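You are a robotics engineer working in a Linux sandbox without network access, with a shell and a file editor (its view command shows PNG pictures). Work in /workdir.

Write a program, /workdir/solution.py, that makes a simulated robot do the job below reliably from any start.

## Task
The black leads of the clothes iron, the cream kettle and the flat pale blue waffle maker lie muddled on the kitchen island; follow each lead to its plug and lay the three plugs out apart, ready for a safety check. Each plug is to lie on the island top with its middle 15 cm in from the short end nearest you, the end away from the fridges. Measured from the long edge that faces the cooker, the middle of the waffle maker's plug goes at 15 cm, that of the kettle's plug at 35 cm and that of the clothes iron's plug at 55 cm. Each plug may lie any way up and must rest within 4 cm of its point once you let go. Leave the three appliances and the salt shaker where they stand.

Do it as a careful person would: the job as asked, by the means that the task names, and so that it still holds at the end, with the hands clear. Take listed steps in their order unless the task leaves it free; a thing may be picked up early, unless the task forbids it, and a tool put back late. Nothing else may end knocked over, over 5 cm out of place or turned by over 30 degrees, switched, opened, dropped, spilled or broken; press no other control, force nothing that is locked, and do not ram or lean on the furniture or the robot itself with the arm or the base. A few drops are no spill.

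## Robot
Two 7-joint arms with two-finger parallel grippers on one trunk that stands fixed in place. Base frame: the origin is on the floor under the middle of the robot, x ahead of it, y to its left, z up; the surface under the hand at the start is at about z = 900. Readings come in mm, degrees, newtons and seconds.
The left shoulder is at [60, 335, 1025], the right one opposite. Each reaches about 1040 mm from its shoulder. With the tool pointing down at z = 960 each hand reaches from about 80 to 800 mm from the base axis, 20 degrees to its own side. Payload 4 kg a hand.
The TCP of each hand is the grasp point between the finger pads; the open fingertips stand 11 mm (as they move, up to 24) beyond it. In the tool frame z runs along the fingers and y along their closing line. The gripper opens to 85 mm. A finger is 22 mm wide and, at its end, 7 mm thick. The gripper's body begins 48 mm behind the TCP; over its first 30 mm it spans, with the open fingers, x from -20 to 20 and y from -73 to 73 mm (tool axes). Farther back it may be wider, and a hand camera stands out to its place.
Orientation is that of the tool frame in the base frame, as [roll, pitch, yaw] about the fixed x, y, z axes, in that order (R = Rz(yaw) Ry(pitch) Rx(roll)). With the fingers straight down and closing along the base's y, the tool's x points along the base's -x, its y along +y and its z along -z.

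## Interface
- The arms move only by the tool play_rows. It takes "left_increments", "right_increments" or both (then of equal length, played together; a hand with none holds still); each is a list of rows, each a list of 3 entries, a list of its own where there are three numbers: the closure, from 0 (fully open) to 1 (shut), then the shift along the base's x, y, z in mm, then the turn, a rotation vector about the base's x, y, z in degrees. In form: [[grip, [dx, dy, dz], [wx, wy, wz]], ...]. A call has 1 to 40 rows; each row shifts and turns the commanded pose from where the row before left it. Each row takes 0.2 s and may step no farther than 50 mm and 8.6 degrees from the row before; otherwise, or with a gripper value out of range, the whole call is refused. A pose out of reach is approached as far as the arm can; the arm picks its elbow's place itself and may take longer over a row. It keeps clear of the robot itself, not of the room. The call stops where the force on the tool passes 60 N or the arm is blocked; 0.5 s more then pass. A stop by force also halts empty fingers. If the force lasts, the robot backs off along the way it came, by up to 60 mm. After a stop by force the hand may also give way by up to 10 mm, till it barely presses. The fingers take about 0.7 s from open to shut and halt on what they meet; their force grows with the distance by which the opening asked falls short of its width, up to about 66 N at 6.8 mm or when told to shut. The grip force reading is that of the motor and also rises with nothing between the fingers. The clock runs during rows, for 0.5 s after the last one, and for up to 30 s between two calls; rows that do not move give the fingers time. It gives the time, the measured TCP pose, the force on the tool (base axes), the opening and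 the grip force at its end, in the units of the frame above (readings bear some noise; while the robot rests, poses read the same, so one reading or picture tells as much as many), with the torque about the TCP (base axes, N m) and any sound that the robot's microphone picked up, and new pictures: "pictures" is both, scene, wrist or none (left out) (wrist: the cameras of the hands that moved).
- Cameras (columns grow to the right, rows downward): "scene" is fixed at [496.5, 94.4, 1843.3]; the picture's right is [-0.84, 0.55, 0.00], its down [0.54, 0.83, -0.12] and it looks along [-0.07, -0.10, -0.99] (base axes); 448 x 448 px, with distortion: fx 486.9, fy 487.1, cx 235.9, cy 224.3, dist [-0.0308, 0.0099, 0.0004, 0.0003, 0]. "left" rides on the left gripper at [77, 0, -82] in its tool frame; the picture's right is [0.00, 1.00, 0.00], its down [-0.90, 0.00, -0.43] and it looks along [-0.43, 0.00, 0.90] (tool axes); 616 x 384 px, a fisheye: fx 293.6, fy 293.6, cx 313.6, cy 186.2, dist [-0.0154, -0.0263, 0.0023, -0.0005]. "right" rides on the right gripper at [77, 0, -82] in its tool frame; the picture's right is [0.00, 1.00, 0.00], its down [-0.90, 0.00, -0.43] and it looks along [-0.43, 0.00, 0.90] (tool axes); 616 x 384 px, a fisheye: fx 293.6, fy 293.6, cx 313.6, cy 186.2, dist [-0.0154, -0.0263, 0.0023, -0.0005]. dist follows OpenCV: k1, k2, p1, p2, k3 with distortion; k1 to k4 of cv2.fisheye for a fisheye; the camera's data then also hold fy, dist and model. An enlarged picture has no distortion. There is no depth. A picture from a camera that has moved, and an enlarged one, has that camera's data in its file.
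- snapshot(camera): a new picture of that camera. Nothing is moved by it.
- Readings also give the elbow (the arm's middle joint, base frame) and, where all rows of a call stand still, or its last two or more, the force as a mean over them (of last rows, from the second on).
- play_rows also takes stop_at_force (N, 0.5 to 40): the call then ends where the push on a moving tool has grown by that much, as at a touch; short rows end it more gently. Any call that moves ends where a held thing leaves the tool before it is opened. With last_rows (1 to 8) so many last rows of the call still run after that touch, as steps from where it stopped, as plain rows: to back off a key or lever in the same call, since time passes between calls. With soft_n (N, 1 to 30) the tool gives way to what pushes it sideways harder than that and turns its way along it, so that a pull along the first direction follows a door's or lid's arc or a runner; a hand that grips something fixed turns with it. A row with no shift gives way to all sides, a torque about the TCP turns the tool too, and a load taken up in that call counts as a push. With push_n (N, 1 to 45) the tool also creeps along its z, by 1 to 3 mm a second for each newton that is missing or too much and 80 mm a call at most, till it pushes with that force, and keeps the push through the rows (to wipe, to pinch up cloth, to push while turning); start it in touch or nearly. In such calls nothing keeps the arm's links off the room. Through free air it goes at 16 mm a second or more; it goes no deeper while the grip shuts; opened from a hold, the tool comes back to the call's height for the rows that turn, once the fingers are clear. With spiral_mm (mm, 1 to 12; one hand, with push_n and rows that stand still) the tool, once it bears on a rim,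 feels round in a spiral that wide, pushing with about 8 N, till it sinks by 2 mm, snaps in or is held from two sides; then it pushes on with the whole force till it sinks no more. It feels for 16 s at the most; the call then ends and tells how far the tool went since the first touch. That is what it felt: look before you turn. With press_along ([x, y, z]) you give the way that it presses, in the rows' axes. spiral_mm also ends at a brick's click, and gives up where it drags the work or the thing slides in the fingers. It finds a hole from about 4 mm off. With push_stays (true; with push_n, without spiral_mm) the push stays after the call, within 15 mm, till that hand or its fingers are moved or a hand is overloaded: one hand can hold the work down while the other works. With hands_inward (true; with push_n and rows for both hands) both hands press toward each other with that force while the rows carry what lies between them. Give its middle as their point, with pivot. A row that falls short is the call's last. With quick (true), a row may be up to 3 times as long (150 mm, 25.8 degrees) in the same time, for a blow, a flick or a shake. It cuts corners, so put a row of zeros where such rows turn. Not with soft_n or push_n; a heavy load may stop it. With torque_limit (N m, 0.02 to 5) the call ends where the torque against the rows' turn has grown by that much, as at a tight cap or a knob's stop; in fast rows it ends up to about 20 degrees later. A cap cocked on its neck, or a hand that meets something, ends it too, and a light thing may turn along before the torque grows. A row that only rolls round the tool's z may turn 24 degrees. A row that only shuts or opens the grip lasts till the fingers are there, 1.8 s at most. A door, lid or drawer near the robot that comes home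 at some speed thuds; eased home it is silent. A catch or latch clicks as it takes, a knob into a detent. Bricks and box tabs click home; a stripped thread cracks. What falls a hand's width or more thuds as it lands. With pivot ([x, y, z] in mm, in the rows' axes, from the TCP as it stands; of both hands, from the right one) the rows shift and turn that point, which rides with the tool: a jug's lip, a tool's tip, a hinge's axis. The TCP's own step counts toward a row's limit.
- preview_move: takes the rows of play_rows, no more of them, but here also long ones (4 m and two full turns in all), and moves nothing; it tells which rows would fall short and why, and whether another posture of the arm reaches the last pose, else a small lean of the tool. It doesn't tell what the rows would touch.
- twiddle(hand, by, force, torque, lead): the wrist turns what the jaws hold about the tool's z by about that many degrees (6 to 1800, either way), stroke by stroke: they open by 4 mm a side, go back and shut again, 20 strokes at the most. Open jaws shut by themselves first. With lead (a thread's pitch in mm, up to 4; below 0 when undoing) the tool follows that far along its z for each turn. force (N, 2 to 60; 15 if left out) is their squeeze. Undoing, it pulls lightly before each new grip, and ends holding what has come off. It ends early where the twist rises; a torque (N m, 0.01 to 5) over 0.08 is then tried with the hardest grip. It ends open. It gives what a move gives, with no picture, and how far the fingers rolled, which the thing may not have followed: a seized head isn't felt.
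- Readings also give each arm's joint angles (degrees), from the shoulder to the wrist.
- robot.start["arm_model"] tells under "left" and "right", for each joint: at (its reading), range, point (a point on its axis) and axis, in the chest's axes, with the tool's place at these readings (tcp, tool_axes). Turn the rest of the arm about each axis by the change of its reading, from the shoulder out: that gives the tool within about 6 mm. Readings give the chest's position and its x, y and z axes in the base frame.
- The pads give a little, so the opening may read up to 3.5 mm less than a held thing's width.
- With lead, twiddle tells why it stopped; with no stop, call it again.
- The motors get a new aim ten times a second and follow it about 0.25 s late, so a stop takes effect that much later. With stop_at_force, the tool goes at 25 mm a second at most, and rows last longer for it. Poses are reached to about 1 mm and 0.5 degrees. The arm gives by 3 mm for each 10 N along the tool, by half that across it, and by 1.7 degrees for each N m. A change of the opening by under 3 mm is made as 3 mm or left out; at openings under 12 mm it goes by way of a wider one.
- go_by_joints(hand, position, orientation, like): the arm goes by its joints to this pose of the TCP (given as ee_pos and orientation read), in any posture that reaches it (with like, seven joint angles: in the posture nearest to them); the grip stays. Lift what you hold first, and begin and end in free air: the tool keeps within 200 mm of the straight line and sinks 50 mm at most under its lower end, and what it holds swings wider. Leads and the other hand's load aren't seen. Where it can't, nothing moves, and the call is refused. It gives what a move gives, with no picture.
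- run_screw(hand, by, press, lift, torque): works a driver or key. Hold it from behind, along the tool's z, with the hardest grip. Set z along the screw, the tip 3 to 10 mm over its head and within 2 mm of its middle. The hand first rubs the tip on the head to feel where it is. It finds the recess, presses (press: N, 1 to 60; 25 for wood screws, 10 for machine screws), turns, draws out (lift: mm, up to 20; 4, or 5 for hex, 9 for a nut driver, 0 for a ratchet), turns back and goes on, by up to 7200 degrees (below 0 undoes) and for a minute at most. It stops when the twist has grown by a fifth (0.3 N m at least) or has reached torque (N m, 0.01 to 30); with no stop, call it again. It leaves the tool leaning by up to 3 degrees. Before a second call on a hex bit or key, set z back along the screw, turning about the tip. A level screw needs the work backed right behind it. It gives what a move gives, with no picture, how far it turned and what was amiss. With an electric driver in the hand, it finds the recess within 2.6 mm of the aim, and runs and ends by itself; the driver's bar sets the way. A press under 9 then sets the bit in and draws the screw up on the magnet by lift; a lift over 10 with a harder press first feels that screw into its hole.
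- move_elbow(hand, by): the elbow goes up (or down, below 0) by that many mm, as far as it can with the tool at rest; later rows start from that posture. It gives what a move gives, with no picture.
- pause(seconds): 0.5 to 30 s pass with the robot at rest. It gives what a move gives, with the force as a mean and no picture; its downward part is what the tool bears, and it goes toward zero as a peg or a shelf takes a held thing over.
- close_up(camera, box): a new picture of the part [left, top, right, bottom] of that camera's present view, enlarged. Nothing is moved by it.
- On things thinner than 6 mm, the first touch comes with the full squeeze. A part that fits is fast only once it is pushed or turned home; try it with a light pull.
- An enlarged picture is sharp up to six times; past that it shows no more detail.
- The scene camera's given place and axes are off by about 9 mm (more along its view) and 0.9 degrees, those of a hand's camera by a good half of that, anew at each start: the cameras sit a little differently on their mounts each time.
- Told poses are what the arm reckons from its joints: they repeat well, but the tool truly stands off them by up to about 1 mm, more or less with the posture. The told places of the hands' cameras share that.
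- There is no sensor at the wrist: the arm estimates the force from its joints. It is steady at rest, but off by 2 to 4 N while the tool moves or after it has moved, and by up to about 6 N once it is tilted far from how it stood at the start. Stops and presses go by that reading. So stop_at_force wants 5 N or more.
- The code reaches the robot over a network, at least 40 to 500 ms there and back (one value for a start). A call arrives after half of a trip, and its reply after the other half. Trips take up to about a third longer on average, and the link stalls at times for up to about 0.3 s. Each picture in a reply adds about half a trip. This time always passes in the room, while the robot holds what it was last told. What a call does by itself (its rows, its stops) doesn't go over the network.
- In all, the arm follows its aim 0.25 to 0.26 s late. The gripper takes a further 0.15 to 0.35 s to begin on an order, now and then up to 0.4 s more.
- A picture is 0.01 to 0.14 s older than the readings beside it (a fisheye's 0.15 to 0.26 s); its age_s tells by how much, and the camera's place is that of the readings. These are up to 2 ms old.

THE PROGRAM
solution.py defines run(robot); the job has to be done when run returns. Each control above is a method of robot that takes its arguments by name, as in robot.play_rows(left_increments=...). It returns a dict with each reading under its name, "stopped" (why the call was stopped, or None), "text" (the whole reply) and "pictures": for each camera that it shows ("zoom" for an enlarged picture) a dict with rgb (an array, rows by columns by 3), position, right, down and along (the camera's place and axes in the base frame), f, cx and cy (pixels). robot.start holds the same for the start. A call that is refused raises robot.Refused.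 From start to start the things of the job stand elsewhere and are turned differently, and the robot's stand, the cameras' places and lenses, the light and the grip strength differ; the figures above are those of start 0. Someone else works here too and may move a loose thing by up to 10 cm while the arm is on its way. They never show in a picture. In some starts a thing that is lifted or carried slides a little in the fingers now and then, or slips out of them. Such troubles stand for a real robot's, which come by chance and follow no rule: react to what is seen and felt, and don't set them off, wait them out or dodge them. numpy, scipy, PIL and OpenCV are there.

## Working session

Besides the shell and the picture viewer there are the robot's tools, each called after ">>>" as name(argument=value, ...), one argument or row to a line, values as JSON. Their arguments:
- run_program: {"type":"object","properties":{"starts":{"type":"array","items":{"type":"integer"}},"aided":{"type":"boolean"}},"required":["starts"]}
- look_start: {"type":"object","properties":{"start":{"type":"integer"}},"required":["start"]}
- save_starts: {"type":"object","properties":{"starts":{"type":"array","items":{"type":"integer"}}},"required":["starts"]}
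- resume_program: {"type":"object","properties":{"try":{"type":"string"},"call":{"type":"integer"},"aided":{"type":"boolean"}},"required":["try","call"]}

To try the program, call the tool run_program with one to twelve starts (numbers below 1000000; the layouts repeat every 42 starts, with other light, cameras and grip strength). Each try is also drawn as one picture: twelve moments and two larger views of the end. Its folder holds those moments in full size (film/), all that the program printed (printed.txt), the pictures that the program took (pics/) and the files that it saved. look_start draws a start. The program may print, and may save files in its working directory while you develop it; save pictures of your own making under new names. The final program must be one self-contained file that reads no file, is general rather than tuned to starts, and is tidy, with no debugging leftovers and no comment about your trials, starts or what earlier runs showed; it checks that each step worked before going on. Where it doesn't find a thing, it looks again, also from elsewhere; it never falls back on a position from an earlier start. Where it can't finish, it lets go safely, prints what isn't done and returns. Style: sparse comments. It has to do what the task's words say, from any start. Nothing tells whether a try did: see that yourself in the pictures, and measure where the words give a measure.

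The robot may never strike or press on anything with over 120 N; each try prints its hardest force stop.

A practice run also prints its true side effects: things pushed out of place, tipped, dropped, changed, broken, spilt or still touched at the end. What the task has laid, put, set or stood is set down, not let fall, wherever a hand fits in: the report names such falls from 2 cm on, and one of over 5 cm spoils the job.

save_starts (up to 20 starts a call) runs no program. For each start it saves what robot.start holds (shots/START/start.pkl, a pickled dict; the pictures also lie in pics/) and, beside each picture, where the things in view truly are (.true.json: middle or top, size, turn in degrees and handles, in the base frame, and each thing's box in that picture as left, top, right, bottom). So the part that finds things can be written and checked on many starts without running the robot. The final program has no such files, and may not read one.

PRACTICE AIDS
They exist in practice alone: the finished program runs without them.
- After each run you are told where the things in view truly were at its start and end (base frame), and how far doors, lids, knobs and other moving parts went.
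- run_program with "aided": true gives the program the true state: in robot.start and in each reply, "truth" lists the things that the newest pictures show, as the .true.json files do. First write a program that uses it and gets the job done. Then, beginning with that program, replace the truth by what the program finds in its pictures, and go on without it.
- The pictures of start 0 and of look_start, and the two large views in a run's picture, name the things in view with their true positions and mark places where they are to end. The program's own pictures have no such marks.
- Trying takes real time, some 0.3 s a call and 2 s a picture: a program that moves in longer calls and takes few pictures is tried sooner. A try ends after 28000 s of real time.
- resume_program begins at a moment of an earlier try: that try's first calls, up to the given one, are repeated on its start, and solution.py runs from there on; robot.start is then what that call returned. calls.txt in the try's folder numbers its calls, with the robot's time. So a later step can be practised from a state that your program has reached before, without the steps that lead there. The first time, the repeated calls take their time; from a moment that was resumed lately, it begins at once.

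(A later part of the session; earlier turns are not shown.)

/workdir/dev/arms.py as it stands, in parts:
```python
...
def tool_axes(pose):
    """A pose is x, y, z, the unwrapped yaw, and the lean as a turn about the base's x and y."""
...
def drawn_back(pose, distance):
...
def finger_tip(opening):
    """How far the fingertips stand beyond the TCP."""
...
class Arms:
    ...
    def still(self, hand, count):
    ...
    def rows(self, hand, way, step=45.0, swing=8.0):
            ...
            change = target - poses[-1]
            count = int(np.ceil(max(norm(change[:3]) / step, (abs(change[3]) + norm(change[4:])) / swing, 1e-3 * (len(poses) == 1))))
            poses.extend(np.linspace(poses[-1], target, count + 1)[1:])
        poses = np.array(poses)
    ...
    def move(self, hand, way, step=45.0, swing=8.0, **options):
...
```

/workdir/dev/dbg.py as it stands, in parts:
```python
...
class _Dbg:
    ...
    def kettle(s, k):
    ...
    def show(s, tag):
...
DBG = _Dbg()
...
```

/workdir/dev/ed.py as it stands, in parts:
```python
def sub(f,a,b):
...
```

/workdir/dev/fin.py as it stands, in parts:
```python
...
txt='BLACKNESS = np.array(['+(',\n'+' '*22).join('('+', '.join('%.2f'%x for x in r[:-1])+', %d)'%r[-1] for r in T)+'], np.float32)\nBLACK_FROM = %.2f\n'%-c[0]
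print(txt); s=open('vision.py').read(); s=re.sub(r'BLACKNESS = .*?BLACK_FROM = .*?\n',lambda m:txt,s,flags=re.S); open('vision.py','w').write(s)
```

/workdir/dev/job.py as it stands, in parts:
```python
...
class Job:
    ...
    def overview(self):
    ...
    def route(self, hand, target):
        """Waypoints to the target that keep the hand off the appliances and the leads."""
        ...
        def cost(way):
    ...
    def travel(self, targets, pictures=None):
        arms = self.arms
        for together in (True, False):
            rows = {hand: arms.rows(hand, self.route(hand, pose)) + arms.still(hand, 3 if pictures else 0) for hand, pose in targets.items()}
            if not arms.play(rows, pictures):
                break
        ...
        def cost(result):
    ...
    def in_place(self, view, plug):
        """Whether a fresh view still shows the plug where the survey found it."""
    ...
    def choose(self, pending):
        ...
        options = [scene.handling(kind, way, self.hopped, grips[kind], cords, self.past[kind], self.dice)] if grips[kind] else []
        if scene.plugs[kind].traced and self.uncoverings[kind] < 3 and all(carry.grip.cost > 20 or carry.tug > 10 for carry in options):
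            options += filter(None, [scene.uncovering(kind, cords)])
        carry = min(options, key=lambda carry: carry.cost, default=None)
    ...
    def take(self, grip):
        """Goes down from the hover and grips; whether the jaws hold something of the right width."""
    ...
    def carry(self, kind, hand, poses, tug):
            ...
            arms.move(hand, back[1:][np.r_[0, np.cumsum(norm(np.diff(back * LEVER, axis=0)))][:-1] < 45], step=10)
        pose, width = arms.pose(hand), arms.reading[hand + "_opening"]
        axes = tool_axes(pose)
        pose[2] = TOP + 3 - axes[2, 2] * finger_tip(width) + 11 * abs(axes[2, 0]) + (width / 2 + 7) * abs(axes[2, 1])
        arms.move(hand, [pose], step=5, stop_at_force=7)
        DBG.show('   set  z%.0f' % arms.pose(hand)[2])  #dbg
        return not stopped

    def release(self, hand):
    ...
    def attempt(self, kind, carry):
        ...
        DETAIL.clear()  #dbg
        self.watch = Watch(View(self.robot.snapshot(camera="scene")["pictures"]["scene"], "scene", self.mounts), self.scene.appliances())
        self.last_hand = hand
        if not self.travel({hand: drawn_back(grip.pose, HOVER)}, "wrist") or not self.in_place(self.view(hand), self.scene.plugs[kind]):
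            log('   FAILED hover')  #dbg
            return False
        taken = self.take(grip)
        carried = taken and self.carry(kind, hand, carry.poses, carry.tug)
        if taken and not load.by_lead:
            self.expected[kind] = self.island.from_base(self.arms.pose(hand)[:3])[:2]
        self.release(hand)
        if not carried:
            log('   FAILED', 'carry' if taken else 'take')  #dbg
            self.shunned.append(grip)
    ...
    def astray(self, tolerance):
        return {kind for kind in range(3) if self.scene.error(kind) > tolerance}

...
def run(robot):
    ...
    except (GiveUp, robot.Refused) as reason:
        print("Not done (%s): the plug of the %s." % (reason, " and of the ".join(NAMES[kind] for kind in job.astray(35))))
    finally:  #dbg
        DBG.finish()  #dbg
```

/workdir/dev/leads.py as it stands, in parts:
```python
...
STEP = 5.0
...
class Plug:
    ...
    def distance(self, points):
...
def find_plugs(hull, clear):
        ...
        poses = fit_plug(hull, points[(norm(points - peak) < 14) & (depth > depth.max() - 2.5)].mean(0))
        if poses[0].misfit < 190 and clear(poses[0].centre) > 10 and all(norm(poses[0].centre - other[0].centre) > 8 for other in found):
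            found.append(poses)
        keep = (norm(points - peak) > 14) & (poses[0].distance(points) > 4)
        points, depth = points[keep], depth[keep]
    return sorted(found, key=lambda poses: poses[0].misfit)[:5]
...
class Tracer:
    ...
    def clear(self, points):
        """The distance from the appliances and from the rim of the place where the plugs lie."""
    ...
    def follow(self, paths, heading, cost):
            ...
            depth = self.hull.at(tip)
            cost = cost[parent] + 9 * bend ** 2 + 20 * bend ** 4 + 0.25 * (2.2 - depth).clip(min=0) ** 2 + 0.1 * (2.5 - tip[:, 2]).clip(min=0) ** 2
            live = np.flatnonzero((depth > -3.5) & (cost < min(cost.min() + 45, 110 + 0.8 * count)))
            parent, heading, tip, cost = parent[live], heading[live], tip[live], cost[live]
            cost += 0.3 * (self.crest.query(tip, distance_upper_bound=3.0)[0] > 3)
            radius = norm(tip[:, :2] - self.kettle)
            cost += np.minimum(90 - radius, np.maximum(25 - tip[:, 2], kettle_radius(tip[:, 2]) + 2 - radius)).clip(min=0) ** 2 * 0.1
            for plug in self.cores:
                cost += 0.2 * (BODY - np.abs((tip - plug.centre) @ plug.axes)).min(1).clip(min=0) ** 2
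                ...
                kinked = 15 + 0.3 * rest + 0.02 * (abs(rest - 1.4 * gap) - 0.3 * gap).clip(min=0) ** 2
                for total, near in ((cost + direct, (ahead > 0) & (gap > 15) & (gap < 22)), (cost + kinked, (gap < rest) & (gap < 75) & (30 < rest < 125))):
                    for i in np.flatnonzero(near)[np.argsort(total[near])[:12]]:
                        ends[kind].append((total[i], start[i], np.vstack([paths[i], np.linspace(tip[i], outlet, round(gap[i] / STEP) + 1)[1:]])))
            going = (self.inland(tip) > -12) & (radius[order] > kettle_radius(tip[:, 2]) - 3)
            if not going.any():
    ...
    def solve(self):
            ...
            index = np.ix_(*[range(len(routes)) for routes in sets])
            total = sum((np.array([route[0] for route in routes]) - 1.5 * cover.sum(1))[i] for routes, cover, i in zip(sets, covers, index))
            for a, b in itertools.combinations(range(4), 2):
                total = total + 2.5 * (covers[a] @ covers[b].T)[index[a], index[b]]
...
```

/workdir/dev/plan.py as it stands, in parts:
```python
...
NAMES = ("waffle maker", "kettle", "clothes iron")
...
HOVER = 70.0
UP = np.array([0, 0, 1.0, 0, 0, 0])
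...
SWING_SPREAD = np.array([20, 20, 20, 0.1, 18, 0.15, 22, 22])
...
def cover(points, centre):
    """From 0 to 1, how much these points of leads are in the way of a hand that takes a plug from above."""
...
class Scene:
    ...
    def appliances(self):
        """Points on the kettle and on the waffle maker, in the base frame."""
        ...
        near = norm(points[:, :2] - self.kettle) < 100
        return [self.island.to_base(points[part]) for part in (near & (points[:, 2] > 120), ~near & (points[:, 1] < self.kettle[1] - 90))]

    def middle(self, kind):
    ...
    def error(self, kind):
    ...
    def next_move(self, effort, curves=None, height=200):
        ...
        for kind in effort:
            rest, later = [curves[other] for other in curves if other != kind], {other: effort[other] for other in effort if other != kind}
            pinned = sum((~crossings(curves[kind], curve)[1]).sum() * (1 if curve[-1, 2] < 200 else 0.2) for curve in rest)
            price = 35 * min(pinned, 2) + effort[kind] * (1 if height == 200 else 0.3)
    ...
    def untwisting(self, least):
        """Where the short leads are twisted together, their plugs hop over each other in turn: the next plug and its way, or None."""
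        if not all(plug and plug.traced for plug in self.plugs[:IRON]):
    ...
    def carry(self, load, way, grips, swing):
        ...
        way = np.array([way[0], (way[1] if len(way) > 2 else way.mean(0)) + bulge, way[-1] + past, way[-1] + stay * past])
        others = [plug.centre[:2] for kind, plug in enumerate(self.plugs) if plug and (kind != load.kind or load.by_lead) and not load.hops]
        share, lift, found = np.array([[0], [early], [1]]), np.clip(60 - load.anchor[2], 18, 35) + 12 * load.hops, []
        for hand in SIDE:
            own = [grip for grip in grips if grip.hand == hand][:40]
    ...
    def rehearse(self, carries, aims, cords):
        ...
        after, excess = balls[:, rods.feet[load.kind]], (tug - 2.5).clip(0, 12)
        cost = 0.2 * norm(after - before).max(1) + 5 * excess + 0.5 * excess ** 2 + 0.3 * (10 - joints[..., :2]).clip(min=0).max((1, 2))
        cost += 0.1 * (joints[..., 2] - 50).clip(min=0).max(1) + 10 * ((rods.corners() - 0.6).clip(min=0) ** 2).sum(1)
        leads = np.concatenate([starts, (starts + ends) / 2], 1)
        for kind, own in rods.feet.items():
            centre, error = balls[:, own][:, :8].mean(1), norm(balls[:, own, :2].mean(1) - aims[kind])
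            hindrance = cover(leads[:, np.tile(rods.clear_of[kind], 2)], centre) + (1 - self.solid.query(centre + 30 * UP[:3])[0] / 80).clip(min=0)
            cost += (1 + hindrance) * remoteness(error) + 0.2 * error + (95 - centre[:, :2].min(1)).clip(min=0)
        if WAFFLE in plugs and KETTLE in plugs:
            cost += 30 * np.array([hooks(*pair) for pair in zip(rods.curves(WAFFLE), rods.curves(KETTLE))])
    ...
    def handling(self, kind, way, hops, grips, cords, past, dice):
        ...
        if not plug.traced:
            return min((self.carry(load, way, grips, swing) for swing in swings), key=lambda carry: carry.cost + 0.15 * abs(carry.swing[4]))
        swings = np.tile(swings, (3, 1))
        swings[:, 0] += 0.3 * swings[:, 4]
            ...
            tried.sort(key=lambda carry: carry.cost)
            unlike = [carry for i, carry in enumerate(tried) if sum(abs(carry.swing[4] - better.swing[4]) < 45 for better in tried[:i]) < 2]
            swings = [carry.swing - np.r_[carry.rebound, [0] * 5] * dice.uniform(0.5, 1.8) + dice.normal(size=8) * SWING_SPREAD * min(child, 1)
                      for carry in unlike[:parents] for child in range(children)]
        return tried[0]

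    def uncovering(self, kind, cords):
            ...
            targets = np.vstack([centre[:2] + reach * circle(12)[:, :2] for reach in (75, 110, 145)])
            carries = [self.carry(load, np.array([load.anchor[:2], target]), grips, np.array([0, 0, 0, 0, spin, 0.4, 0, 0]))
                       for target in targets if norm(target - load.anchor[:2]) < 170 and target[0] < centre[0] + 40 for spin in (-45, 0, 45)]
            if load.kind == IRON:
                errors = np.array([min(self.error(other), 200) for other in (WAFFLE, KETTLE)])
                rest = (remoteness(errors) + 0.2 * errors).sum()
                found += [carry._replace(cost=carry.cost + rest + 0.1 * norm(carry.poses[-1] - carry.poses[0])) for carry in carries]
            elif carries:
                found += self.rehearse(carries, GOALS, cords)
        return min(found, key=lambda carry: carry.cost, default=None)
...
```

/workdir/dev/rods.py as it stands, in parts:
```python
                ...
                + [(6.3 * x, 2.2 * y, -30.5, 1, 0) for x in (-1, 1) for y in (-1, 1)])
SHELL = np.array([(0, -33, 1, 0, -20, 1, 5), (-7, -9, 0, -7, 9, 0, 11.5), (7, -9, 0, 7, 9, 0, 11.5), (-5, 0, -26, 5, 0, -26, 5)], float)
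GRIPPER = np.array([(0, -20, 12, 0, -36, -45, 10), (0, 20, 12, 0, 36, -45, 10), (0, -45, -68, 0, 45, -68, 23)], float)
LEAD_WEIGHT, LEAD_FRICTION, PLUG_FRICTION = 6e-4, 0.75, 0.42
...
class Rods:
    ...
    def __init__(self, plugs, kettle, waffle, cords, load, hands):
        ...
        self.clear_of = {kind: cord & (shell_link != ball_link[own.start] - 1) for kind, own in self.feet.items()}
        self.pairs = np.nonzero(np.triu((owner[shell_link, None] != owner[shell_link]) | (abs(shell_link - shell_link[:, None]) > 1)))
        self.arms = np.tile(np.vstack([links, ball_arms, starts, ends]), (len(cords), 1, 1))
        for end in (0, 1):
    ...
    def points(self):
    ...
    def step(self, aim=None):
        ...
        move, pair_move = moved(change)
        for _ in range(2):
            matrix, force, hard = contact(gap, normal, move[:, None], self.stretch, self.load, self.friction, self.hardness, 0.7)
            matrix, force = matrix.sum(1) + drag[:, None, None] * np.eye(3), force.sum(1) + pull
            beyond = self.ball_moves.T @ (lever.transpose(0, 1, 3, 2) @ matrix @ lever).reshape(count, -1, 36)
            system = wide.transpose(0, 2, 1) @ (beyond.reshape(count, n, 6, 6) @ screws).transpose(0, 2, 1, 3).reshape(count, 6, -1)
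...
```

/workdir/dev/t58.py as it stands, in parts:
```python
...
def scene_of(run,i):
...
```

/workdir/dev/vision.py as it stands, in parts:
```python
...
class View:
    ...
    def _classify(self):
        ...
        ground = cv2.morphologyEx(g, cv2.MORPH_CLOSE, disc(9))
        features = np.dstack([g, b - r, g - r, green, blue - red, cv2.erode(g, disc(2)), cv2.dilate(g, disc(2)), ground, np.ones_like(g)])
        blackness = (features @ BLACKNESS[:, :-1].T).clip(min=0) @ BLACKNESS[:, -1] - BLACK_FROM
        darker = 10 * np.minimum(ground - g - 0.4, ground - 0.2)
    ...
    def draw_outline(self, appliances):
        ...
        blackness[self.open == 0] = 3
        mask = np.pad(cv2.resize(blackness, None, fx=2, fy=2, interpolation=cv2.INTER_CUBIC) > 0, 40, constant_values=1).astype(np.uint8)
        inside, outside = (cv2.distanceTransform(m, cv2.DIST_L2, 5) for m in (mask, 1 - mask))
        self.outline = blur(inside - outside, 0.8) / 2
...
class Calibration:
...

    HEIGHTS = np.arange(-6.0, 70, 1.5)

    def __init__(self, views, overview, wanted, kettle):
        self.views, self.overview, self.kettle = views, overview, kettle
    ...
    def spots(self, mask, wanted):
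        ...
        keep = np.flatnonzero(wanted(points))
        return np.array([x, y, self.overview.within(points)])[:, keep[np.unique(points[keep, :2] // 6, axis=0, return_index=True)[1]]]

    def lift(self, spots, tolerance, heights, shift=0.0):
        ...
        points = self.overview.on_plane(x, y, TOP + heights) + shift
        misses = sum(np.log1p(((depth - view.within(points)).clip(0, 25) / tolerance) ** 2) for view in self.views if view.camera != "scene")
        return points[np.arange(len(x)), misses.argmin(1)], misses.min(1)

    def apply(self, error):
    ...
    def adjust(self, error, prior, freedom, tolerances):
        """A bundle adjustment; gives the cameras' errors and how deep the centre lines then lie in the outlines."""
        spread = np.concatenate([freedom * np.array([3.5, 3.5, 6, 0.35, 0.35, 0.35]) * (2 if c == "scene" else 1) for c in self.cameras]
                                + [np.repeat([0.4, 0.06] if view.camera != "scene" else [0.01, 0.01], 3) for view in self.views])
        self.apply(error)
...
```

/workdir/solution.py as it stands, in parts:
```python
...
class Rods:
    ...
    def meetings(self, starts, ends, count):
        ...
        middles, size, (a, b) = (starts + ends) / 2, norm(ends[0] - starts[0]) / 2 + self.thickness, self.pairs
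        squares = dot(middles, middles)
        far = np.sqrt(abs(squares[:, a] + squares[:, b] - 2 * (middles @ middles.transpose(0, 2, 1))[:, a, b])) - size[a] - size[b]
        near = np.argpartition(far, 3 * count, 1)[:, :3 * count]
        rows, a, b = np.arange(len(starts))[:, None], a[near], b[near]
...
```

```bash
cd /workdir/dev; export OMP_NUM_THREADS=1 OPENBLAS_NUM_THREADS=1; for f in vision room leads arms rods plan job; do cp $f.py base/${f}_028.py; done; cat > /tmp/e.py <<'E'
from ed import *
V='vision.py'
sub(V,'''        features = np.dstack([g, b - r, g - r, green, blue - red, cv2.erode(g, disc(2)), cv2.dilate(g, disc(2)), ground, np.ones_like(g)])
''','''        darkest, lightest = cv2.erode(g, disc(2)), cv2.dilate(g, disc(2))
        features = np.dstack([g, b - r, g - r, green, blue - red, darkest, lightest, ground, np.ones_like(g)])
''')
sub(V,'''        mask = np.pad(cv2.resize(blackness, None, fx=2, fy=2, interpolation=cv2.INTER_CUBIC) > 0, 40, constant_values=1).astype(np.uint8)
''','''        doubled = cv2.resize(blackness, None, fx=2, fy=2, interpolation=cv2.INTER_CUBIC)
        mask = np.pad(doubled > 0, 40, constant_values=1).astype(np.uint8)
''')
sub(V,'''        return np.array([x, y, self.overview.within(points)])[:, keep[np.unique(points[keep, :2] // 6, axis=0, return_index=True)[1]]]
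''','''        keep = keep[np.unique(points[keep, :2] // 6, axis=0, return_index=True)[1]]
        return np.array([x[keep], y[keep], self.overview.within(points[keep])])
''')
sub(V,'''        misses = sum(np.log1p(((depth - view.within(points)).clip(0, 25) / tolerance) ** 2) for view in self.views if view.camera != "scene")
''','''        misses = sum(np.log1p(((depth - view.within(points)).clip(0, 25) / tolerance) ** 2)
                     for view in self.views if view.camera != "scene")
''')
sub(V,'''        spread = np.concatenate([freedom * np.array([3.5, 3.5, 6, 0.35, 0.35, 0.35]) * (2 if c == "scene" else 1) for c in self.cameras]
''','''        spread = np.concatenate([freedom * self.MOUNT_SPREAD * (2 if camera == "scene" else 1) for camera in self.cameras]
''')
sub(V,'''    HEIGHTS = np.arange(-6.0, 70, 1.5)
''','''    HEIGHTS = np.arange(-6.0, 70, 1.5)
    MOUNT_SPREAD = np.array([3.5, 3.5, 6, 0.35, 0.35, 0.35])
''')
L='leads.py'
sub(L,'''        if poses[0].misfit < 190 and clear(poses[0].centre) > 10 and all(norm(poses[0].centre - other[0].centre) > 8 for other in found):
            found.append(poses)
        keep = (norm(points - peak) > 14) & (poses[0].distance(points) > 4)
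''','''        best = poses[0]
        if best.misfit < 190 and clear(best.centre) > 10 and all(norm(best.centre - other[0].centre) > 8 for other in found):
            found.append(poses)
        keep = (norm(points - peak) > 14) & (best.distance(points) > 4)
''')
sub(L,'''            cost = cost[parent] + 9 * bend ** 2 + 20 * bend ** 4 + 0.25 * (2.2 - depth).clip(min=0) ** 2 + 0.1 * (2.5 - tip[:, 2]).clip(min=0) ** 2
''','''            cost = cost[parent] + 9 * bend ** 2 + 20 * bend ** 4
            cost += 0.25 * (2.2 - depth).clip(min=0) ** 2 + 0.1 * (2.5 - tip[:, 2]).clip(min=0) ** 2
''')
sub(L,'''            cost += np.minimum(90 - radius, np.maximum(25 - tip[:, 2], kettle_radius(tip[:, 2]) + 2 - radius)).clip(min=0) ** 2 * 0.1
''','''            in_kettle = np.minimum(90 - radius, np.maximum(25 - tip[:, 2], kettle_radius(tip[:, 2]) + 2 - radius))
            cost += 0.1 * in_kettle.clip(min=0) ** 2
''')
sub(L,'''                for total, near in ((cost + direct, (ahead > 0) & (gap > 15) & (gap < 22)), (cost + kinked, (gap < rest) & (gap < 75) & (30 < rest < 125))):
''','''                for total, near in ((cost + direct, (ahead > 0) & (gap > 15) & (gap < 22)),
                                    (cost + kinked, (gap < rest) & (gap < 75) & (30 < rest < 125))):
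''')
sub(L,'''                        ends[kind].append((total[i], start[i], np.vstack([paths[i], np.linspace(tip[i], outlet, round(gap[i] / STEP) + 1)[1:]])))
''','''                        bridge = np.linspace(tip[i], outlet, round(gap[i] / STEP) + 1)[1:]
                        ends[kind].append((total[i], start[i], np.vstack([paths[i], bridge])))
''')
sub(L,'''            total = sum((np.array([route[0] for route in routes]) - 1.5 * cover.sum(1))[i] for routes, cover, i in zip(sets, covers, index))
''','''            total = sum((np.array([route[0] for route in routes]) - 1.5 * marks.sum(1))[i]
                        for routes, marks, i in zip(sets, covers, index))
''')
sub('arms.py','''            count = int(np.ceil(max(norm(change[:3]) / step, (abs(change[3]) + norm(change[4:])) / swing, 1e-3 * (len(poses) == 1))))
''','''            count = int(np.ceil(max(norm(change[:3]) / step, (abs(change[3]) + norm(change[4:])) / swing, len(poses) == 1)))
''')
R='rods.py'
sub(R,'''(7, -9, 0, 7, 9, 0, 11.5), (-5, 0, -26, 5, 0, -26, 5)], float)''','''(7, -9, 0, 7, 9, 0, 11.5),
                  (-5, 0, -26, 5, 0, -26, 5)], float)''')
sub(R,'''        self.pairs = np.nonzero(np.triu((owner[shell_link, None] != owner[shell_link]) | (abs(shell_link - shell_link[:, None]) > 1)))
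''','''        apart = (owner[shell_link, None] != owner[shell_link]) | (abs(shell_link - shell_link[:, None]) > 1)
        self.pairs = np.nonzero(np.triu(apart))
''')
P='plan.py'
sub(P,'''        return [self.island.to_base(points[part]) for part in (near & (points[:, 2] > 120), ~near & (points[:, 1] < self.kettle[1] - 90))]
''','''        kettle, waffle = near & (points[:, 2] > 120), ~near & (points[:, 1] < self.kettle[1] - 90)
        return [self.island.to_base(points[part]) for part in (kettle, waffle)]
''')
sub(P,'''            rest, later = [curves[other] for other in curves if other != kind], {other: effort[other] for other in effort if other != kind}
''','''            rest = [curves[other] for other in curves if other != kind]
            later = {other: effort[other] for other in effort if other != kind}
''')
sub(P,'''"""Where the short leads are twisted together, their plugs hop over each other in turn: the next plug and its way, or None."""''',
 '''"""To untwist the short leads, their plugs hop over each other in turn: the next plug and its way, or None."""''')
sub(P,'''        others = [plug.centre[:2] for kind, plug in enumerate(self.plugs) if plug and (kind != load.kind or load.by_lead) and not load.hops]
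''','''        others = [plug.centre[:2] for kind, plug in enumerate(self.plugs)
                  if plug and (kind != load.kind or load.by_lead) and not load.hops]
''')
sub(P,'''        cost = 0.2 * norm(after - before).max(1) + 5 * excess + 0.5 * excess ** 2 + 0.3 * (10 - joints[..., :2]).clip(min=0).max((1, 2))
        cost += 0.1 * (joints[..., 2] - 50).clip(min=0).max(1) + 10 * ((rods.corners() - 0.6).clip(min=0) ** 2).sum(1)
''','''        cost = 0.2 * norm(after - before).max(1) + 5 * excess + 0.5 * excess ** 2
        cost += 0.3 * (10 - joints[..., :2]).clip(min=0).max((1, 2)) + 0.1 * (joints[..., 2] - 50).clip(min=0).max(1)
        cost += 10 * ((rods.corners() - 0.6).clip(min=0) ** 2).sum(1)
''')
sub(P,'''            hindrance = cover(leads[:, np.tile(rods.clear_of[kind], 2)], centre) + (1 - self.solid.query(centre + 30 * UP[:3])[0] / 80).clip(min=0)
''','''            hindrance = cover(leads[:, np.tile(rods.clear_of[kind], 2)], centre)
            hindrance += (1 - self.solid.query(centre + 30 * UP[:3])[0] / 80).clip(min=0)
''')
sub(P,'''            return min((self.carry(load, way, grips, swing) for swing in swings), key=lambda carry: carry.cost + 0.15 * abs(carry.swing[4]))
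''','''            carries = [self.carry(load, way, grips, swing) for swing in swings]
            return min(carries, key=lambda carry: carry.cost + 0.15 * abs(carry.swing[4]))
''')
sub(P,'''            unlike = [carry for i, carry in enumerate(tried) if sum(abs(carry.swing[4] - better.swing[4]) < 45 for better in tried[:i]) < 2]
            swings = [carry.swing - np.r_[carry.rebound, [0] * 5] * dice.uniform(0.5, 1.8) + dice.normal(size=8) * SWING_SPREAD * min(child, 1)
''','''            unlike = [carry for i, carry in enumerate(tried)
                      if sum(abs(carry.swing[4] - better.swing[4]) < 45 for better in tried[:i]) < 2]
            swings = [carry.swing - np.r_[carry.rebound, [0] * 5] * dice.uniform(0.5, 1.8)
                      + dice.normal(size=8) * SWING_SPREAD * min(child, 1)
''')
sub(P,'''            carries = [self.carry(load, np.array([load.anchor[:2], target]), grips, np.array([0, 0, 0, 0, spin, 0.4, 0, 0]))
                       for target in targets if norm(target - load.anchor[:2]) < 170 and target[0] < centre[0] + 40 for spin in (-45, 0, 45)]
''','''            targets = targets[(norm(targets - load.anchor[:2]) < 170) & (targets[:, 0] < centre[0] + 40)]
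            carries = [self.carry(load, np.array([load.anchor[:2], target]), grips, np.array([0, 0, 0, 0, spin, 0.4, 0, 0]))
                       for target in targets for spin in (-45, 0, 45)]
''')
sub(P,'''                found += [carry._replace(cost=carry.cost + rest + 0.1 * norm(carry.poses[-1] - carry.poses[0])) for carry in carries]
''','''                found += [carry._replace(cost=carry.cost + rest + 0.1 * norm(carry.poses[-1] - carry.poses[0]))
                          for carry in carries]
''')
J='job.py'
sub(J,'''        for together in (True, False):
            rows = {hand: arms.rows(hand, self.route(hand, pose)) + arms.still(hand, 3 if pictures else 0) for hand, pose in targets.items()}
''','''        for _ in range(2):
            rows = {hand: arms.rows(hand, self.route(hand, pose)) + arms.still(hand, 3 if pictures else 0)
                    for hand, pose in targets.items()}
''')
sub(J,'''        if scene.plugs[kind].traced and self.uncoverings[kind] < 3 and all(carry.grip.cost > 20 or carry.tug > 10 for carry in options):
''','''        awkward = all(carry.grip.cost > 20 or carry.tug > 10 for carry in options)
        if awkward and scene.plugs[kind].traced and self.uncoverings[kind] < 3:
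''')
sub(J,'''        self.watch = Watch(View(self.robot.snapshot(camera="scene")["pictures"]["scene"], "scene", self.mounts), self.scene.appliances())
        self.last_hand = hand
        if not self.travel({hand: drawn_back(grip.pose, HOVER)}, "wrist") or not self.in_place(self.view(hand), self.scene.plugs[kind]):
''','''        before = View(self.robot.snapshot(camera="scene")["pictures"]["scene"], "scene", self.mounts)
        self.watch, self.last_hand = Watch(before, self.scene.appliances()), hand
        arrived = self.travel({hand: drawn_back(grip.pose, HOVER)}, "wrist")
        if not arrived or not self.in_place(self.view(hand), self.scene.plugs[kind]):
''')
sub(J,'''        pose, width = arms.pose(hand), arms.reading[hand + "_opening"]
        axes = tool_axes(pose)
        pose[2] = TOP + 3 - axes[2, 2] * finger_tip(width) + 11 * abs(axes[2, 0]) + (width / 2 + 7) * abs(axes[2, 1])
        arms.move(hand, [pose], step=5, stop_at_force=7)
        DBG.show('   set  z%.0f' % arms.pose(hand)[2])  #dbg
        return not stopped
''','''        self.set_down(hand)
        DBG.show('   set  z%.0f' % arms.pose(hand)[2])  #dbg
        return not stopped

    def set_down(self, hand):
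        pose, width = self.arms.pose(hand), self.arms.reading[hand + "_opening"]
        axes = tool_axes(pose)
        pose[2] = TOP + 3 - axes[2, 2] * finger_tip(width) + 11 * abs(axes[2, 0]) + (width / 2 + 7) * abs(axes[2, 1])
        self.arms.move(hand, [pose], step=5, stop_at_force=7)
''')
sub(J,'''        taken = self.take(grip)
        carried = taken and self.carry(kind, hand, carry.poses, carry.tug)
''','''        try:
            taken = self.take(grip)
            carried = taken and self.carry(kind, hand, carry.poses, carry.tug)
        except self.robot.Refused:
            taken = carried = False
            self.set_down(hand)
''')
sub(J,'''        print("Not done (%s): the plug of the %s." % (reason, " and of the ".join(NAMES[kind] for kind in job.astray(35))))
''','''        print("Stopped: %s." % reason)
        for kind in sorted(job.astray(35)):
            print("Not done: the plug of the %s is not seen at its point." % NAMES[kind])
''')
sub(J,'''if self.scene.error(kind) > tolerance}''','''if not self.scene or self.scene.error(kind) > tolerance}''')
E
python /tmp/e.py && python build.py final; awk 'length>130' ../solution.py; FIRST=1 python re1.py 027_start95:0 027_start63:0 027_start63:3; ls t5[0-9].py | head -0; head -30 t58.py
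```

```text
        features = np.dstack([g, b - r, g - r, green, blue - red, cv2.erode(g, disc(2)), cv2.dilate(g, disc(2)), ground, np.ones_like(g)])
        mask = np.pad(cv2.resize(blackness, None, fx=2, fy=2, interpolation=cv2.INTER_CUBIC) > 0, 40, constant_values=1).astype(np.uint8)
        return np.array([x, y, self.overview.within(points)])[:, keep[np.unique(points[keep, :2] // 6, axis=0, return_index=True)[1]]]
        misses = sum(np.log1p(((depth - view.within(points)).clip(0, 25) / tolerance) ** 2) for view in self.views if view.camera != "scene")
        spread = np.concatenate([freedom * np.array([3.5, 3.5, 6, 0.35, 0.35, 0.35]) * (2 if c == "scene" else 1) for c in self.cameras]
            lever = np.hstack([by_point[:, i] @ view.axes.T, np.radians(np.cross(points - view.eye, by_point[:, i])) @ view.axes.T])
        if poses[0].misfit < 190 and clear(poses[0].centre) > 10 and all(norm(poses[0].centre - other[0].centre) > 8 for other in found):
            cost = cost[parent] + 9 * bend ** 2 + 20 * bend ** 4 + 0.25 * (2.2 - depth).clip(min=0) ** 2 + 0.1 * (2.5 - tip[:, 2]).clip(min=0) ** 2
            cost += np.minimum(90 - radius, np.maximum(25 - tip[:, 2], kettle_radius(tip[:, 2]) + 2 - radius)).clip(min=0) ** 2 * 0.1
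                for total, near in ((cost + direct, (ahead > 0) & (gap > 15) & (gap < 22)), (cost + kinked, (gap < rest) & (gap < 75) & (30 < rest < 125))):
                        ends[kind].append((total[i], start[i], np.vstack([paths[i], np.linspace(tip[i], outlet, round(gap[i] / STEP) + 1)[1:]])))
        ends = self.follow(sleeves, np.array([-pose.axes[:, 1] for pose in poses]), np.array([0.4 * pose.misfit for pose in poses]))
            total = sum((np.array([route[0] for route in routes]) - 1.5 * cover.sum(1))[i] for routes, cover, i in zip(sets, covers, index))
    elbow = along[..., None] * out + np.sqrt((421 ** 2 - along ** 2).clip(min=0))[..., None] * unit((0, 0, 1) - out * out[..., 2:])
            count = int(np.ceil(max(norm(change[:3]) / step, (abs(change[3]) + norm(change[4:])) / swing, 1e-3 * (len(poses) == 1))))
SHELL = np.array([(0, -33, 1, 0, -20, 1, 5), (-7, -9, 0, -7, 9, 0, 11.5), (7, -9, 0, 7, 9, 0, 11.5), (-5, 0, -26, 5, 0, -26, 5)], float)
        self.pairs = np.nonzero(np.triu((owner[shell_link, None] != owner[shell_link]) | (abs(shell_link - shell_link[:, None]) > 1)))
        far = np.sqrt(abs(squares[:, a] + squares[:, b] - 2 * (middles @ middles.transpose(0, 2, 1))[:, a, b])) - size[a] - size[b]
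            system = wide.transpose(0, 2, 1) @ (beyond.reshape(count, n, 6, 6) @ screws).transpose(0, 2, 1, 3).reshape(count, 6, -1)
            change = np.linalg.solve(system, torque.reshape(count, -1, 1) + flat @ force.reshape(count, -1, 1)).reshape(count, n, 3)
        return [self.island.to_base(points[part]) for part in (near & (points[:, 2] > 120), ~near & (points[:, 1] < self.kettle[1] - 90))]
            rest, later = [curves[other] for other in curves if other != kind], {other: effort[other] for other in effort if other != kind}
        """Where the short leads are twisted together, their plugs hop over each other in turn: the next plug and its way, or None."""
        others = [plug.centre[:2] for kind, plug in enumerate(self.plugs) if plug and (kind != load.kind or load.by_lead) and not load.hops]
        cost = 0.2 * norm(after - before).max(1) + 5 * excess + 0.5 * excess ** 2 + 0.3 * (10 - joints[..., :2]).clip(min=0).max((1, 2))
            hindrance = cover(leads[:, np.tile(rods.clear_of[kind], 2)], centre) + (1 - self.solid.query(centre + 30 * UP[:3])[0] / 80).clip(min=0)
            return min((self.carry(load, way, grips, swing) for swing in swings), key=lambda carry: carry.cost + 0.15 * abs(carry.swing[4]))
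        swings[len(swings) // 3:] += dice.normal(size=swings[len(swings) // 3:].shape) * SWING_SPREAD * (1, 1, 1, 1, 1, 1, 2.5, 2.5)
            unlike = [carry for i, carry in enumerate(tried) if sum(abs(carry.swing[4] - better.swing[4]) < 45 for better in tried[:i]) < 2]
            swings = [carry.swing - np.r_[carry.rebound, [0] * 5] * dice.uniform(0.5, 1.8) + dice.normal(size=8) * SWING_SPREAD * min(child, 1)
                       for target in targets if norm(target - load.anchor[:2]) < 170 and target[0] < centre[0] + 40 for spin in (-45, 0, 45)]
                found += [carry._replace(cost=carry.cost + rest + 0.1 * norm(carry.poses[-1] - carry.poses[0])) for carry in carries]
            rows = {hand: arms.rows(hand, self.route(hand, pose)) + arms.still(hand, 3 if pictures else 0) for hand, pose in targets.items()}
        if scene.plugs[kind].traced and self.uncoverings[kind] < 3 and all(carry.grip.cost > 20 or carry.tug > 10 for carry in options):
        self.watch = Watch(View(self.robot.snapshot(camera="scene")["pictures"]["scene"], "scene", self.mounts), self.scene.appliances())
        if not self.travel({hand: drawn_back(grip.pose, HOVER)}, "wrist") or not self.in_place(self.view(hand), self.scene.plugs[kind]):
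95/0 33s 325MB  margin 53 | m1 L450 e0 y0 t1/0 | m2 L325 e0 y0 t1/1 | m2 L625 e0 y-1 t4/6 
63/0 27s 447MB  margin 53 | m3 L455 e0 y0 t1/1 | m8 L310 e0 y0 t9/6 | m15 L240 e0 y0 t10/8 
63/3 24s 448MB [] margin 81 | m9 L450 e0 y0 t33/32 | m3 L315 e0 y1 t9/6 | m7 L240 e1 y0 t9/8 
"""order planner on recorded surveys: run:i"""
import sys,time
from job import *
import job as J, plan
from sv import load
plan.log=lambda *a:print(*a,end=' ')
def scene_of(run,i):
    d,isl,plugs=load(run,i)
    return d,Scene(isl,d['solid'],isl.from_base(np.r_[d['K'],900])[:2],plugs,d['leads'],d['strays'])
if __name__=='__main__':
  for a in sys.argv[1:]:
    run,i,*h=a.split(':'); d,sc=scene_of(run,int(i)); t=time.time()
    print(a,[sc.middle(k).round() for k in (0,1)],end=''); print(sc.untwisting(1))Traceback (most recent call last):
  File "/tmp/e.py", line 1, in <module>
    from ed import *
ModuleNotFoundError: No module named 'ed'
```

```bash
cd /workdir/dev; export OMP_NUM_THREADS=1 OPENBLAS_NUM_THREADS=1; cat >> /tmp/e.py <<'E'
sub(V,'''            lever = np.hstack([by_point[:, i] @ view.axes.T, np.radians(np.cross(points - view.eye, by_point[:, i])) @ view.axes.T])
''','''            moment = np.radians(np.cross(points - view.eye, by_point[:, i]))
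            lever = np.hstack([by_point[:, i] @ view.axes.T, moment @ view.axes.T])
''')
sub(L,'''        ends = self.follow(sleeves, np.array([-pose.axes[:, 1] for pose in poses]), np.array([0.4 * pose.misfit for pose in poses]))
''','''        headings = np.array([-pose.axes[:, 1] for pose in poses])
        ends = self.follow(sleeves, headings, np.array([0.4 * pose.misfit for pose in poses]))
''')
sub('arms.py','''    elbow = along[..., None] * out + np.sqrt((421 ** 2 - along ** 2).clip(min=0))[..., None] * unit((0, 0, 1) - out * out[..., 2:])
''','''    height = np.sqrt((421 ** 2 - along ** 2).clip(min=0))
    elbow = along[..., None] * out + height[..., None] * unit((0, 0, 1) - out * out[..., 2:])
''')
sub(R,'''        squares = dot(middles, middles)
        far = np.sqrt(abs(squares[:, a] + squares[:, b] - 2 * (middles @ middles.transpose(0, 2, 1))[:, a, b])) - size[a] - size[b]
''','''        squares, products = dot(middles, middles), middles @ middles.transpose(0, 2, 1)
        far = np.sqrt(abs(squares[:, a] + squares[:, b] - 2 * products[:, a, b])) - size[a] - size[b]
''')
sub(R,'''            system = wide.transpose(0, 2, 1) @ (beyond.reshape(count, n, 6, 6) @ screws).transpose(0, 2, 1, 3).reshape(count, 6, -1)
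            system *= self.upper
''','''            beyond = (beyond.reshape(count, n, 6, 6) @ screws).transpose(0, 2, 1, 3).reshape(count, 6, -1)
            system = (wide.transpose(0, 2, 1) @ beyond) * self.upper
''')
sub(R,'''            change = np.linalg.solve(system, torque.reshape(count, -1, 1) + flat @ force.reshape(count, -1, 1)).reshape(count, n, 3)
''','''            torque = torque.reshape(count, -1, 1) + flat @ force.reshape(count, -1, 1)
            change = np.linalg.solve(system, torque).reshape(count, n, 3)
''')
sub(P,'''        swings[len(swings) // 3:] += dice.normal(size=swings[len(swings) // 3:].shape) * SWING_SPREAD * (1, 1, 1, 1, 1, 1, 2.5, 2.5)
''','''        varied = swings[len(swings) // 3:]
        varied += dice.normal(size=varied.shape) * SWING_SPREAD * (1, 1, 1, 1, 1, 1, 2.5, 2.5)
''')
E
PYTHONPATH=. python /tmp/e.py && python build.py final; awk 'length>130' ../solution.py; cat > t63.py <<'E'
"""choose() on recorded surveys: run:i"""
from t58 import *
J.log=lambda *a:print(*a)
for a in sys.argv[1:]:
    run,i=a.split(':'); d,sc=scene_of(run,int(i))
    class R: start={}
    j=Job(R); j.scene=sc; j.island=sc.island; t=time.time()
    j.choose(j.astray(29)); print('%.0fs'%(time.time()-t))
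E
python t63.py 028_start79:5 028_start70:0 028_start79:0; FIRST=1 python re1.py 027_start95:0; grep -A1 MOVE ../runs/028_start79/log.txt | sed -n '1,2p;16,17p';  grep -A1 MOVE ../runs/028_start70/log.txt | sed -n '1,2p'
```

```text
1625 lines
MOVE K LEAD effort [ 0. 40.  2.] way [271. 381. 150. 350.] [183, 135]
   cost 135 right [625. -26. 994. -85.  10.   1.] width 7 swing [ 0.   0.   0.   0.  45.   0.4  0.   0. ] reb [-6.  3.  6.]
47s
MOVE W home effort [ 5. 24.  9.] way [251. 219. 156. 160.] [109]
   cost 109 right [ 593. -155.  938. -139.   13.  -15.] width 36 swing [   1.6 -109.6  -97.9    0.   -21.     0.2  -47.7 -101.5] reb [4. 7. 2.]
23s
MOVE I home effort [ 7. 47.  6.] way [272. 481. 150. 550.] [8]
   cost 8 left [724.  20. 937. 269. -20.  -6.] width 36 swing [0.  0.  0.  0.3 0.  0.3 0.  0. ] reb False
1s
95/0 28s 327MB  margin 53 | m1 L450 e0 y0 t1/0 | m2 L325 e0 y0 t1/1 | m2 L625 e0 y-1 t4/6 
MOVE I home effort [ 7. 47.  6.] way [272. 481. 150. 550.] [8]
   cost 8 left [724.  20. 937. 269. -20.  -6.] width 36 swing [0.  0.  0.  0.3 0.  0.3 0.  0. ] reb False
MOVE K LEAD effort [ 0. 40.  2.] way [271. 381. 150. 350.] [170, 135]
   cost 135 right [625. -26. 994. -85.  10.   1.] width 7 swing [ 0.   0.   0.   0.  45.   0.4  0.   0. ] reb [-6.  3.  6.]
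MOVE W home effort [ 5. 24.  9.] way [251. 219. 156. 160.] [102]
   cost 102 right [ 593. -155.  938. -139.   13.  -15.] width 36 swing [ -55.2 -112.8  -71.5    0.   -44.4    0.4   -7.2    6.4] reb [8. 5. 5.]
```

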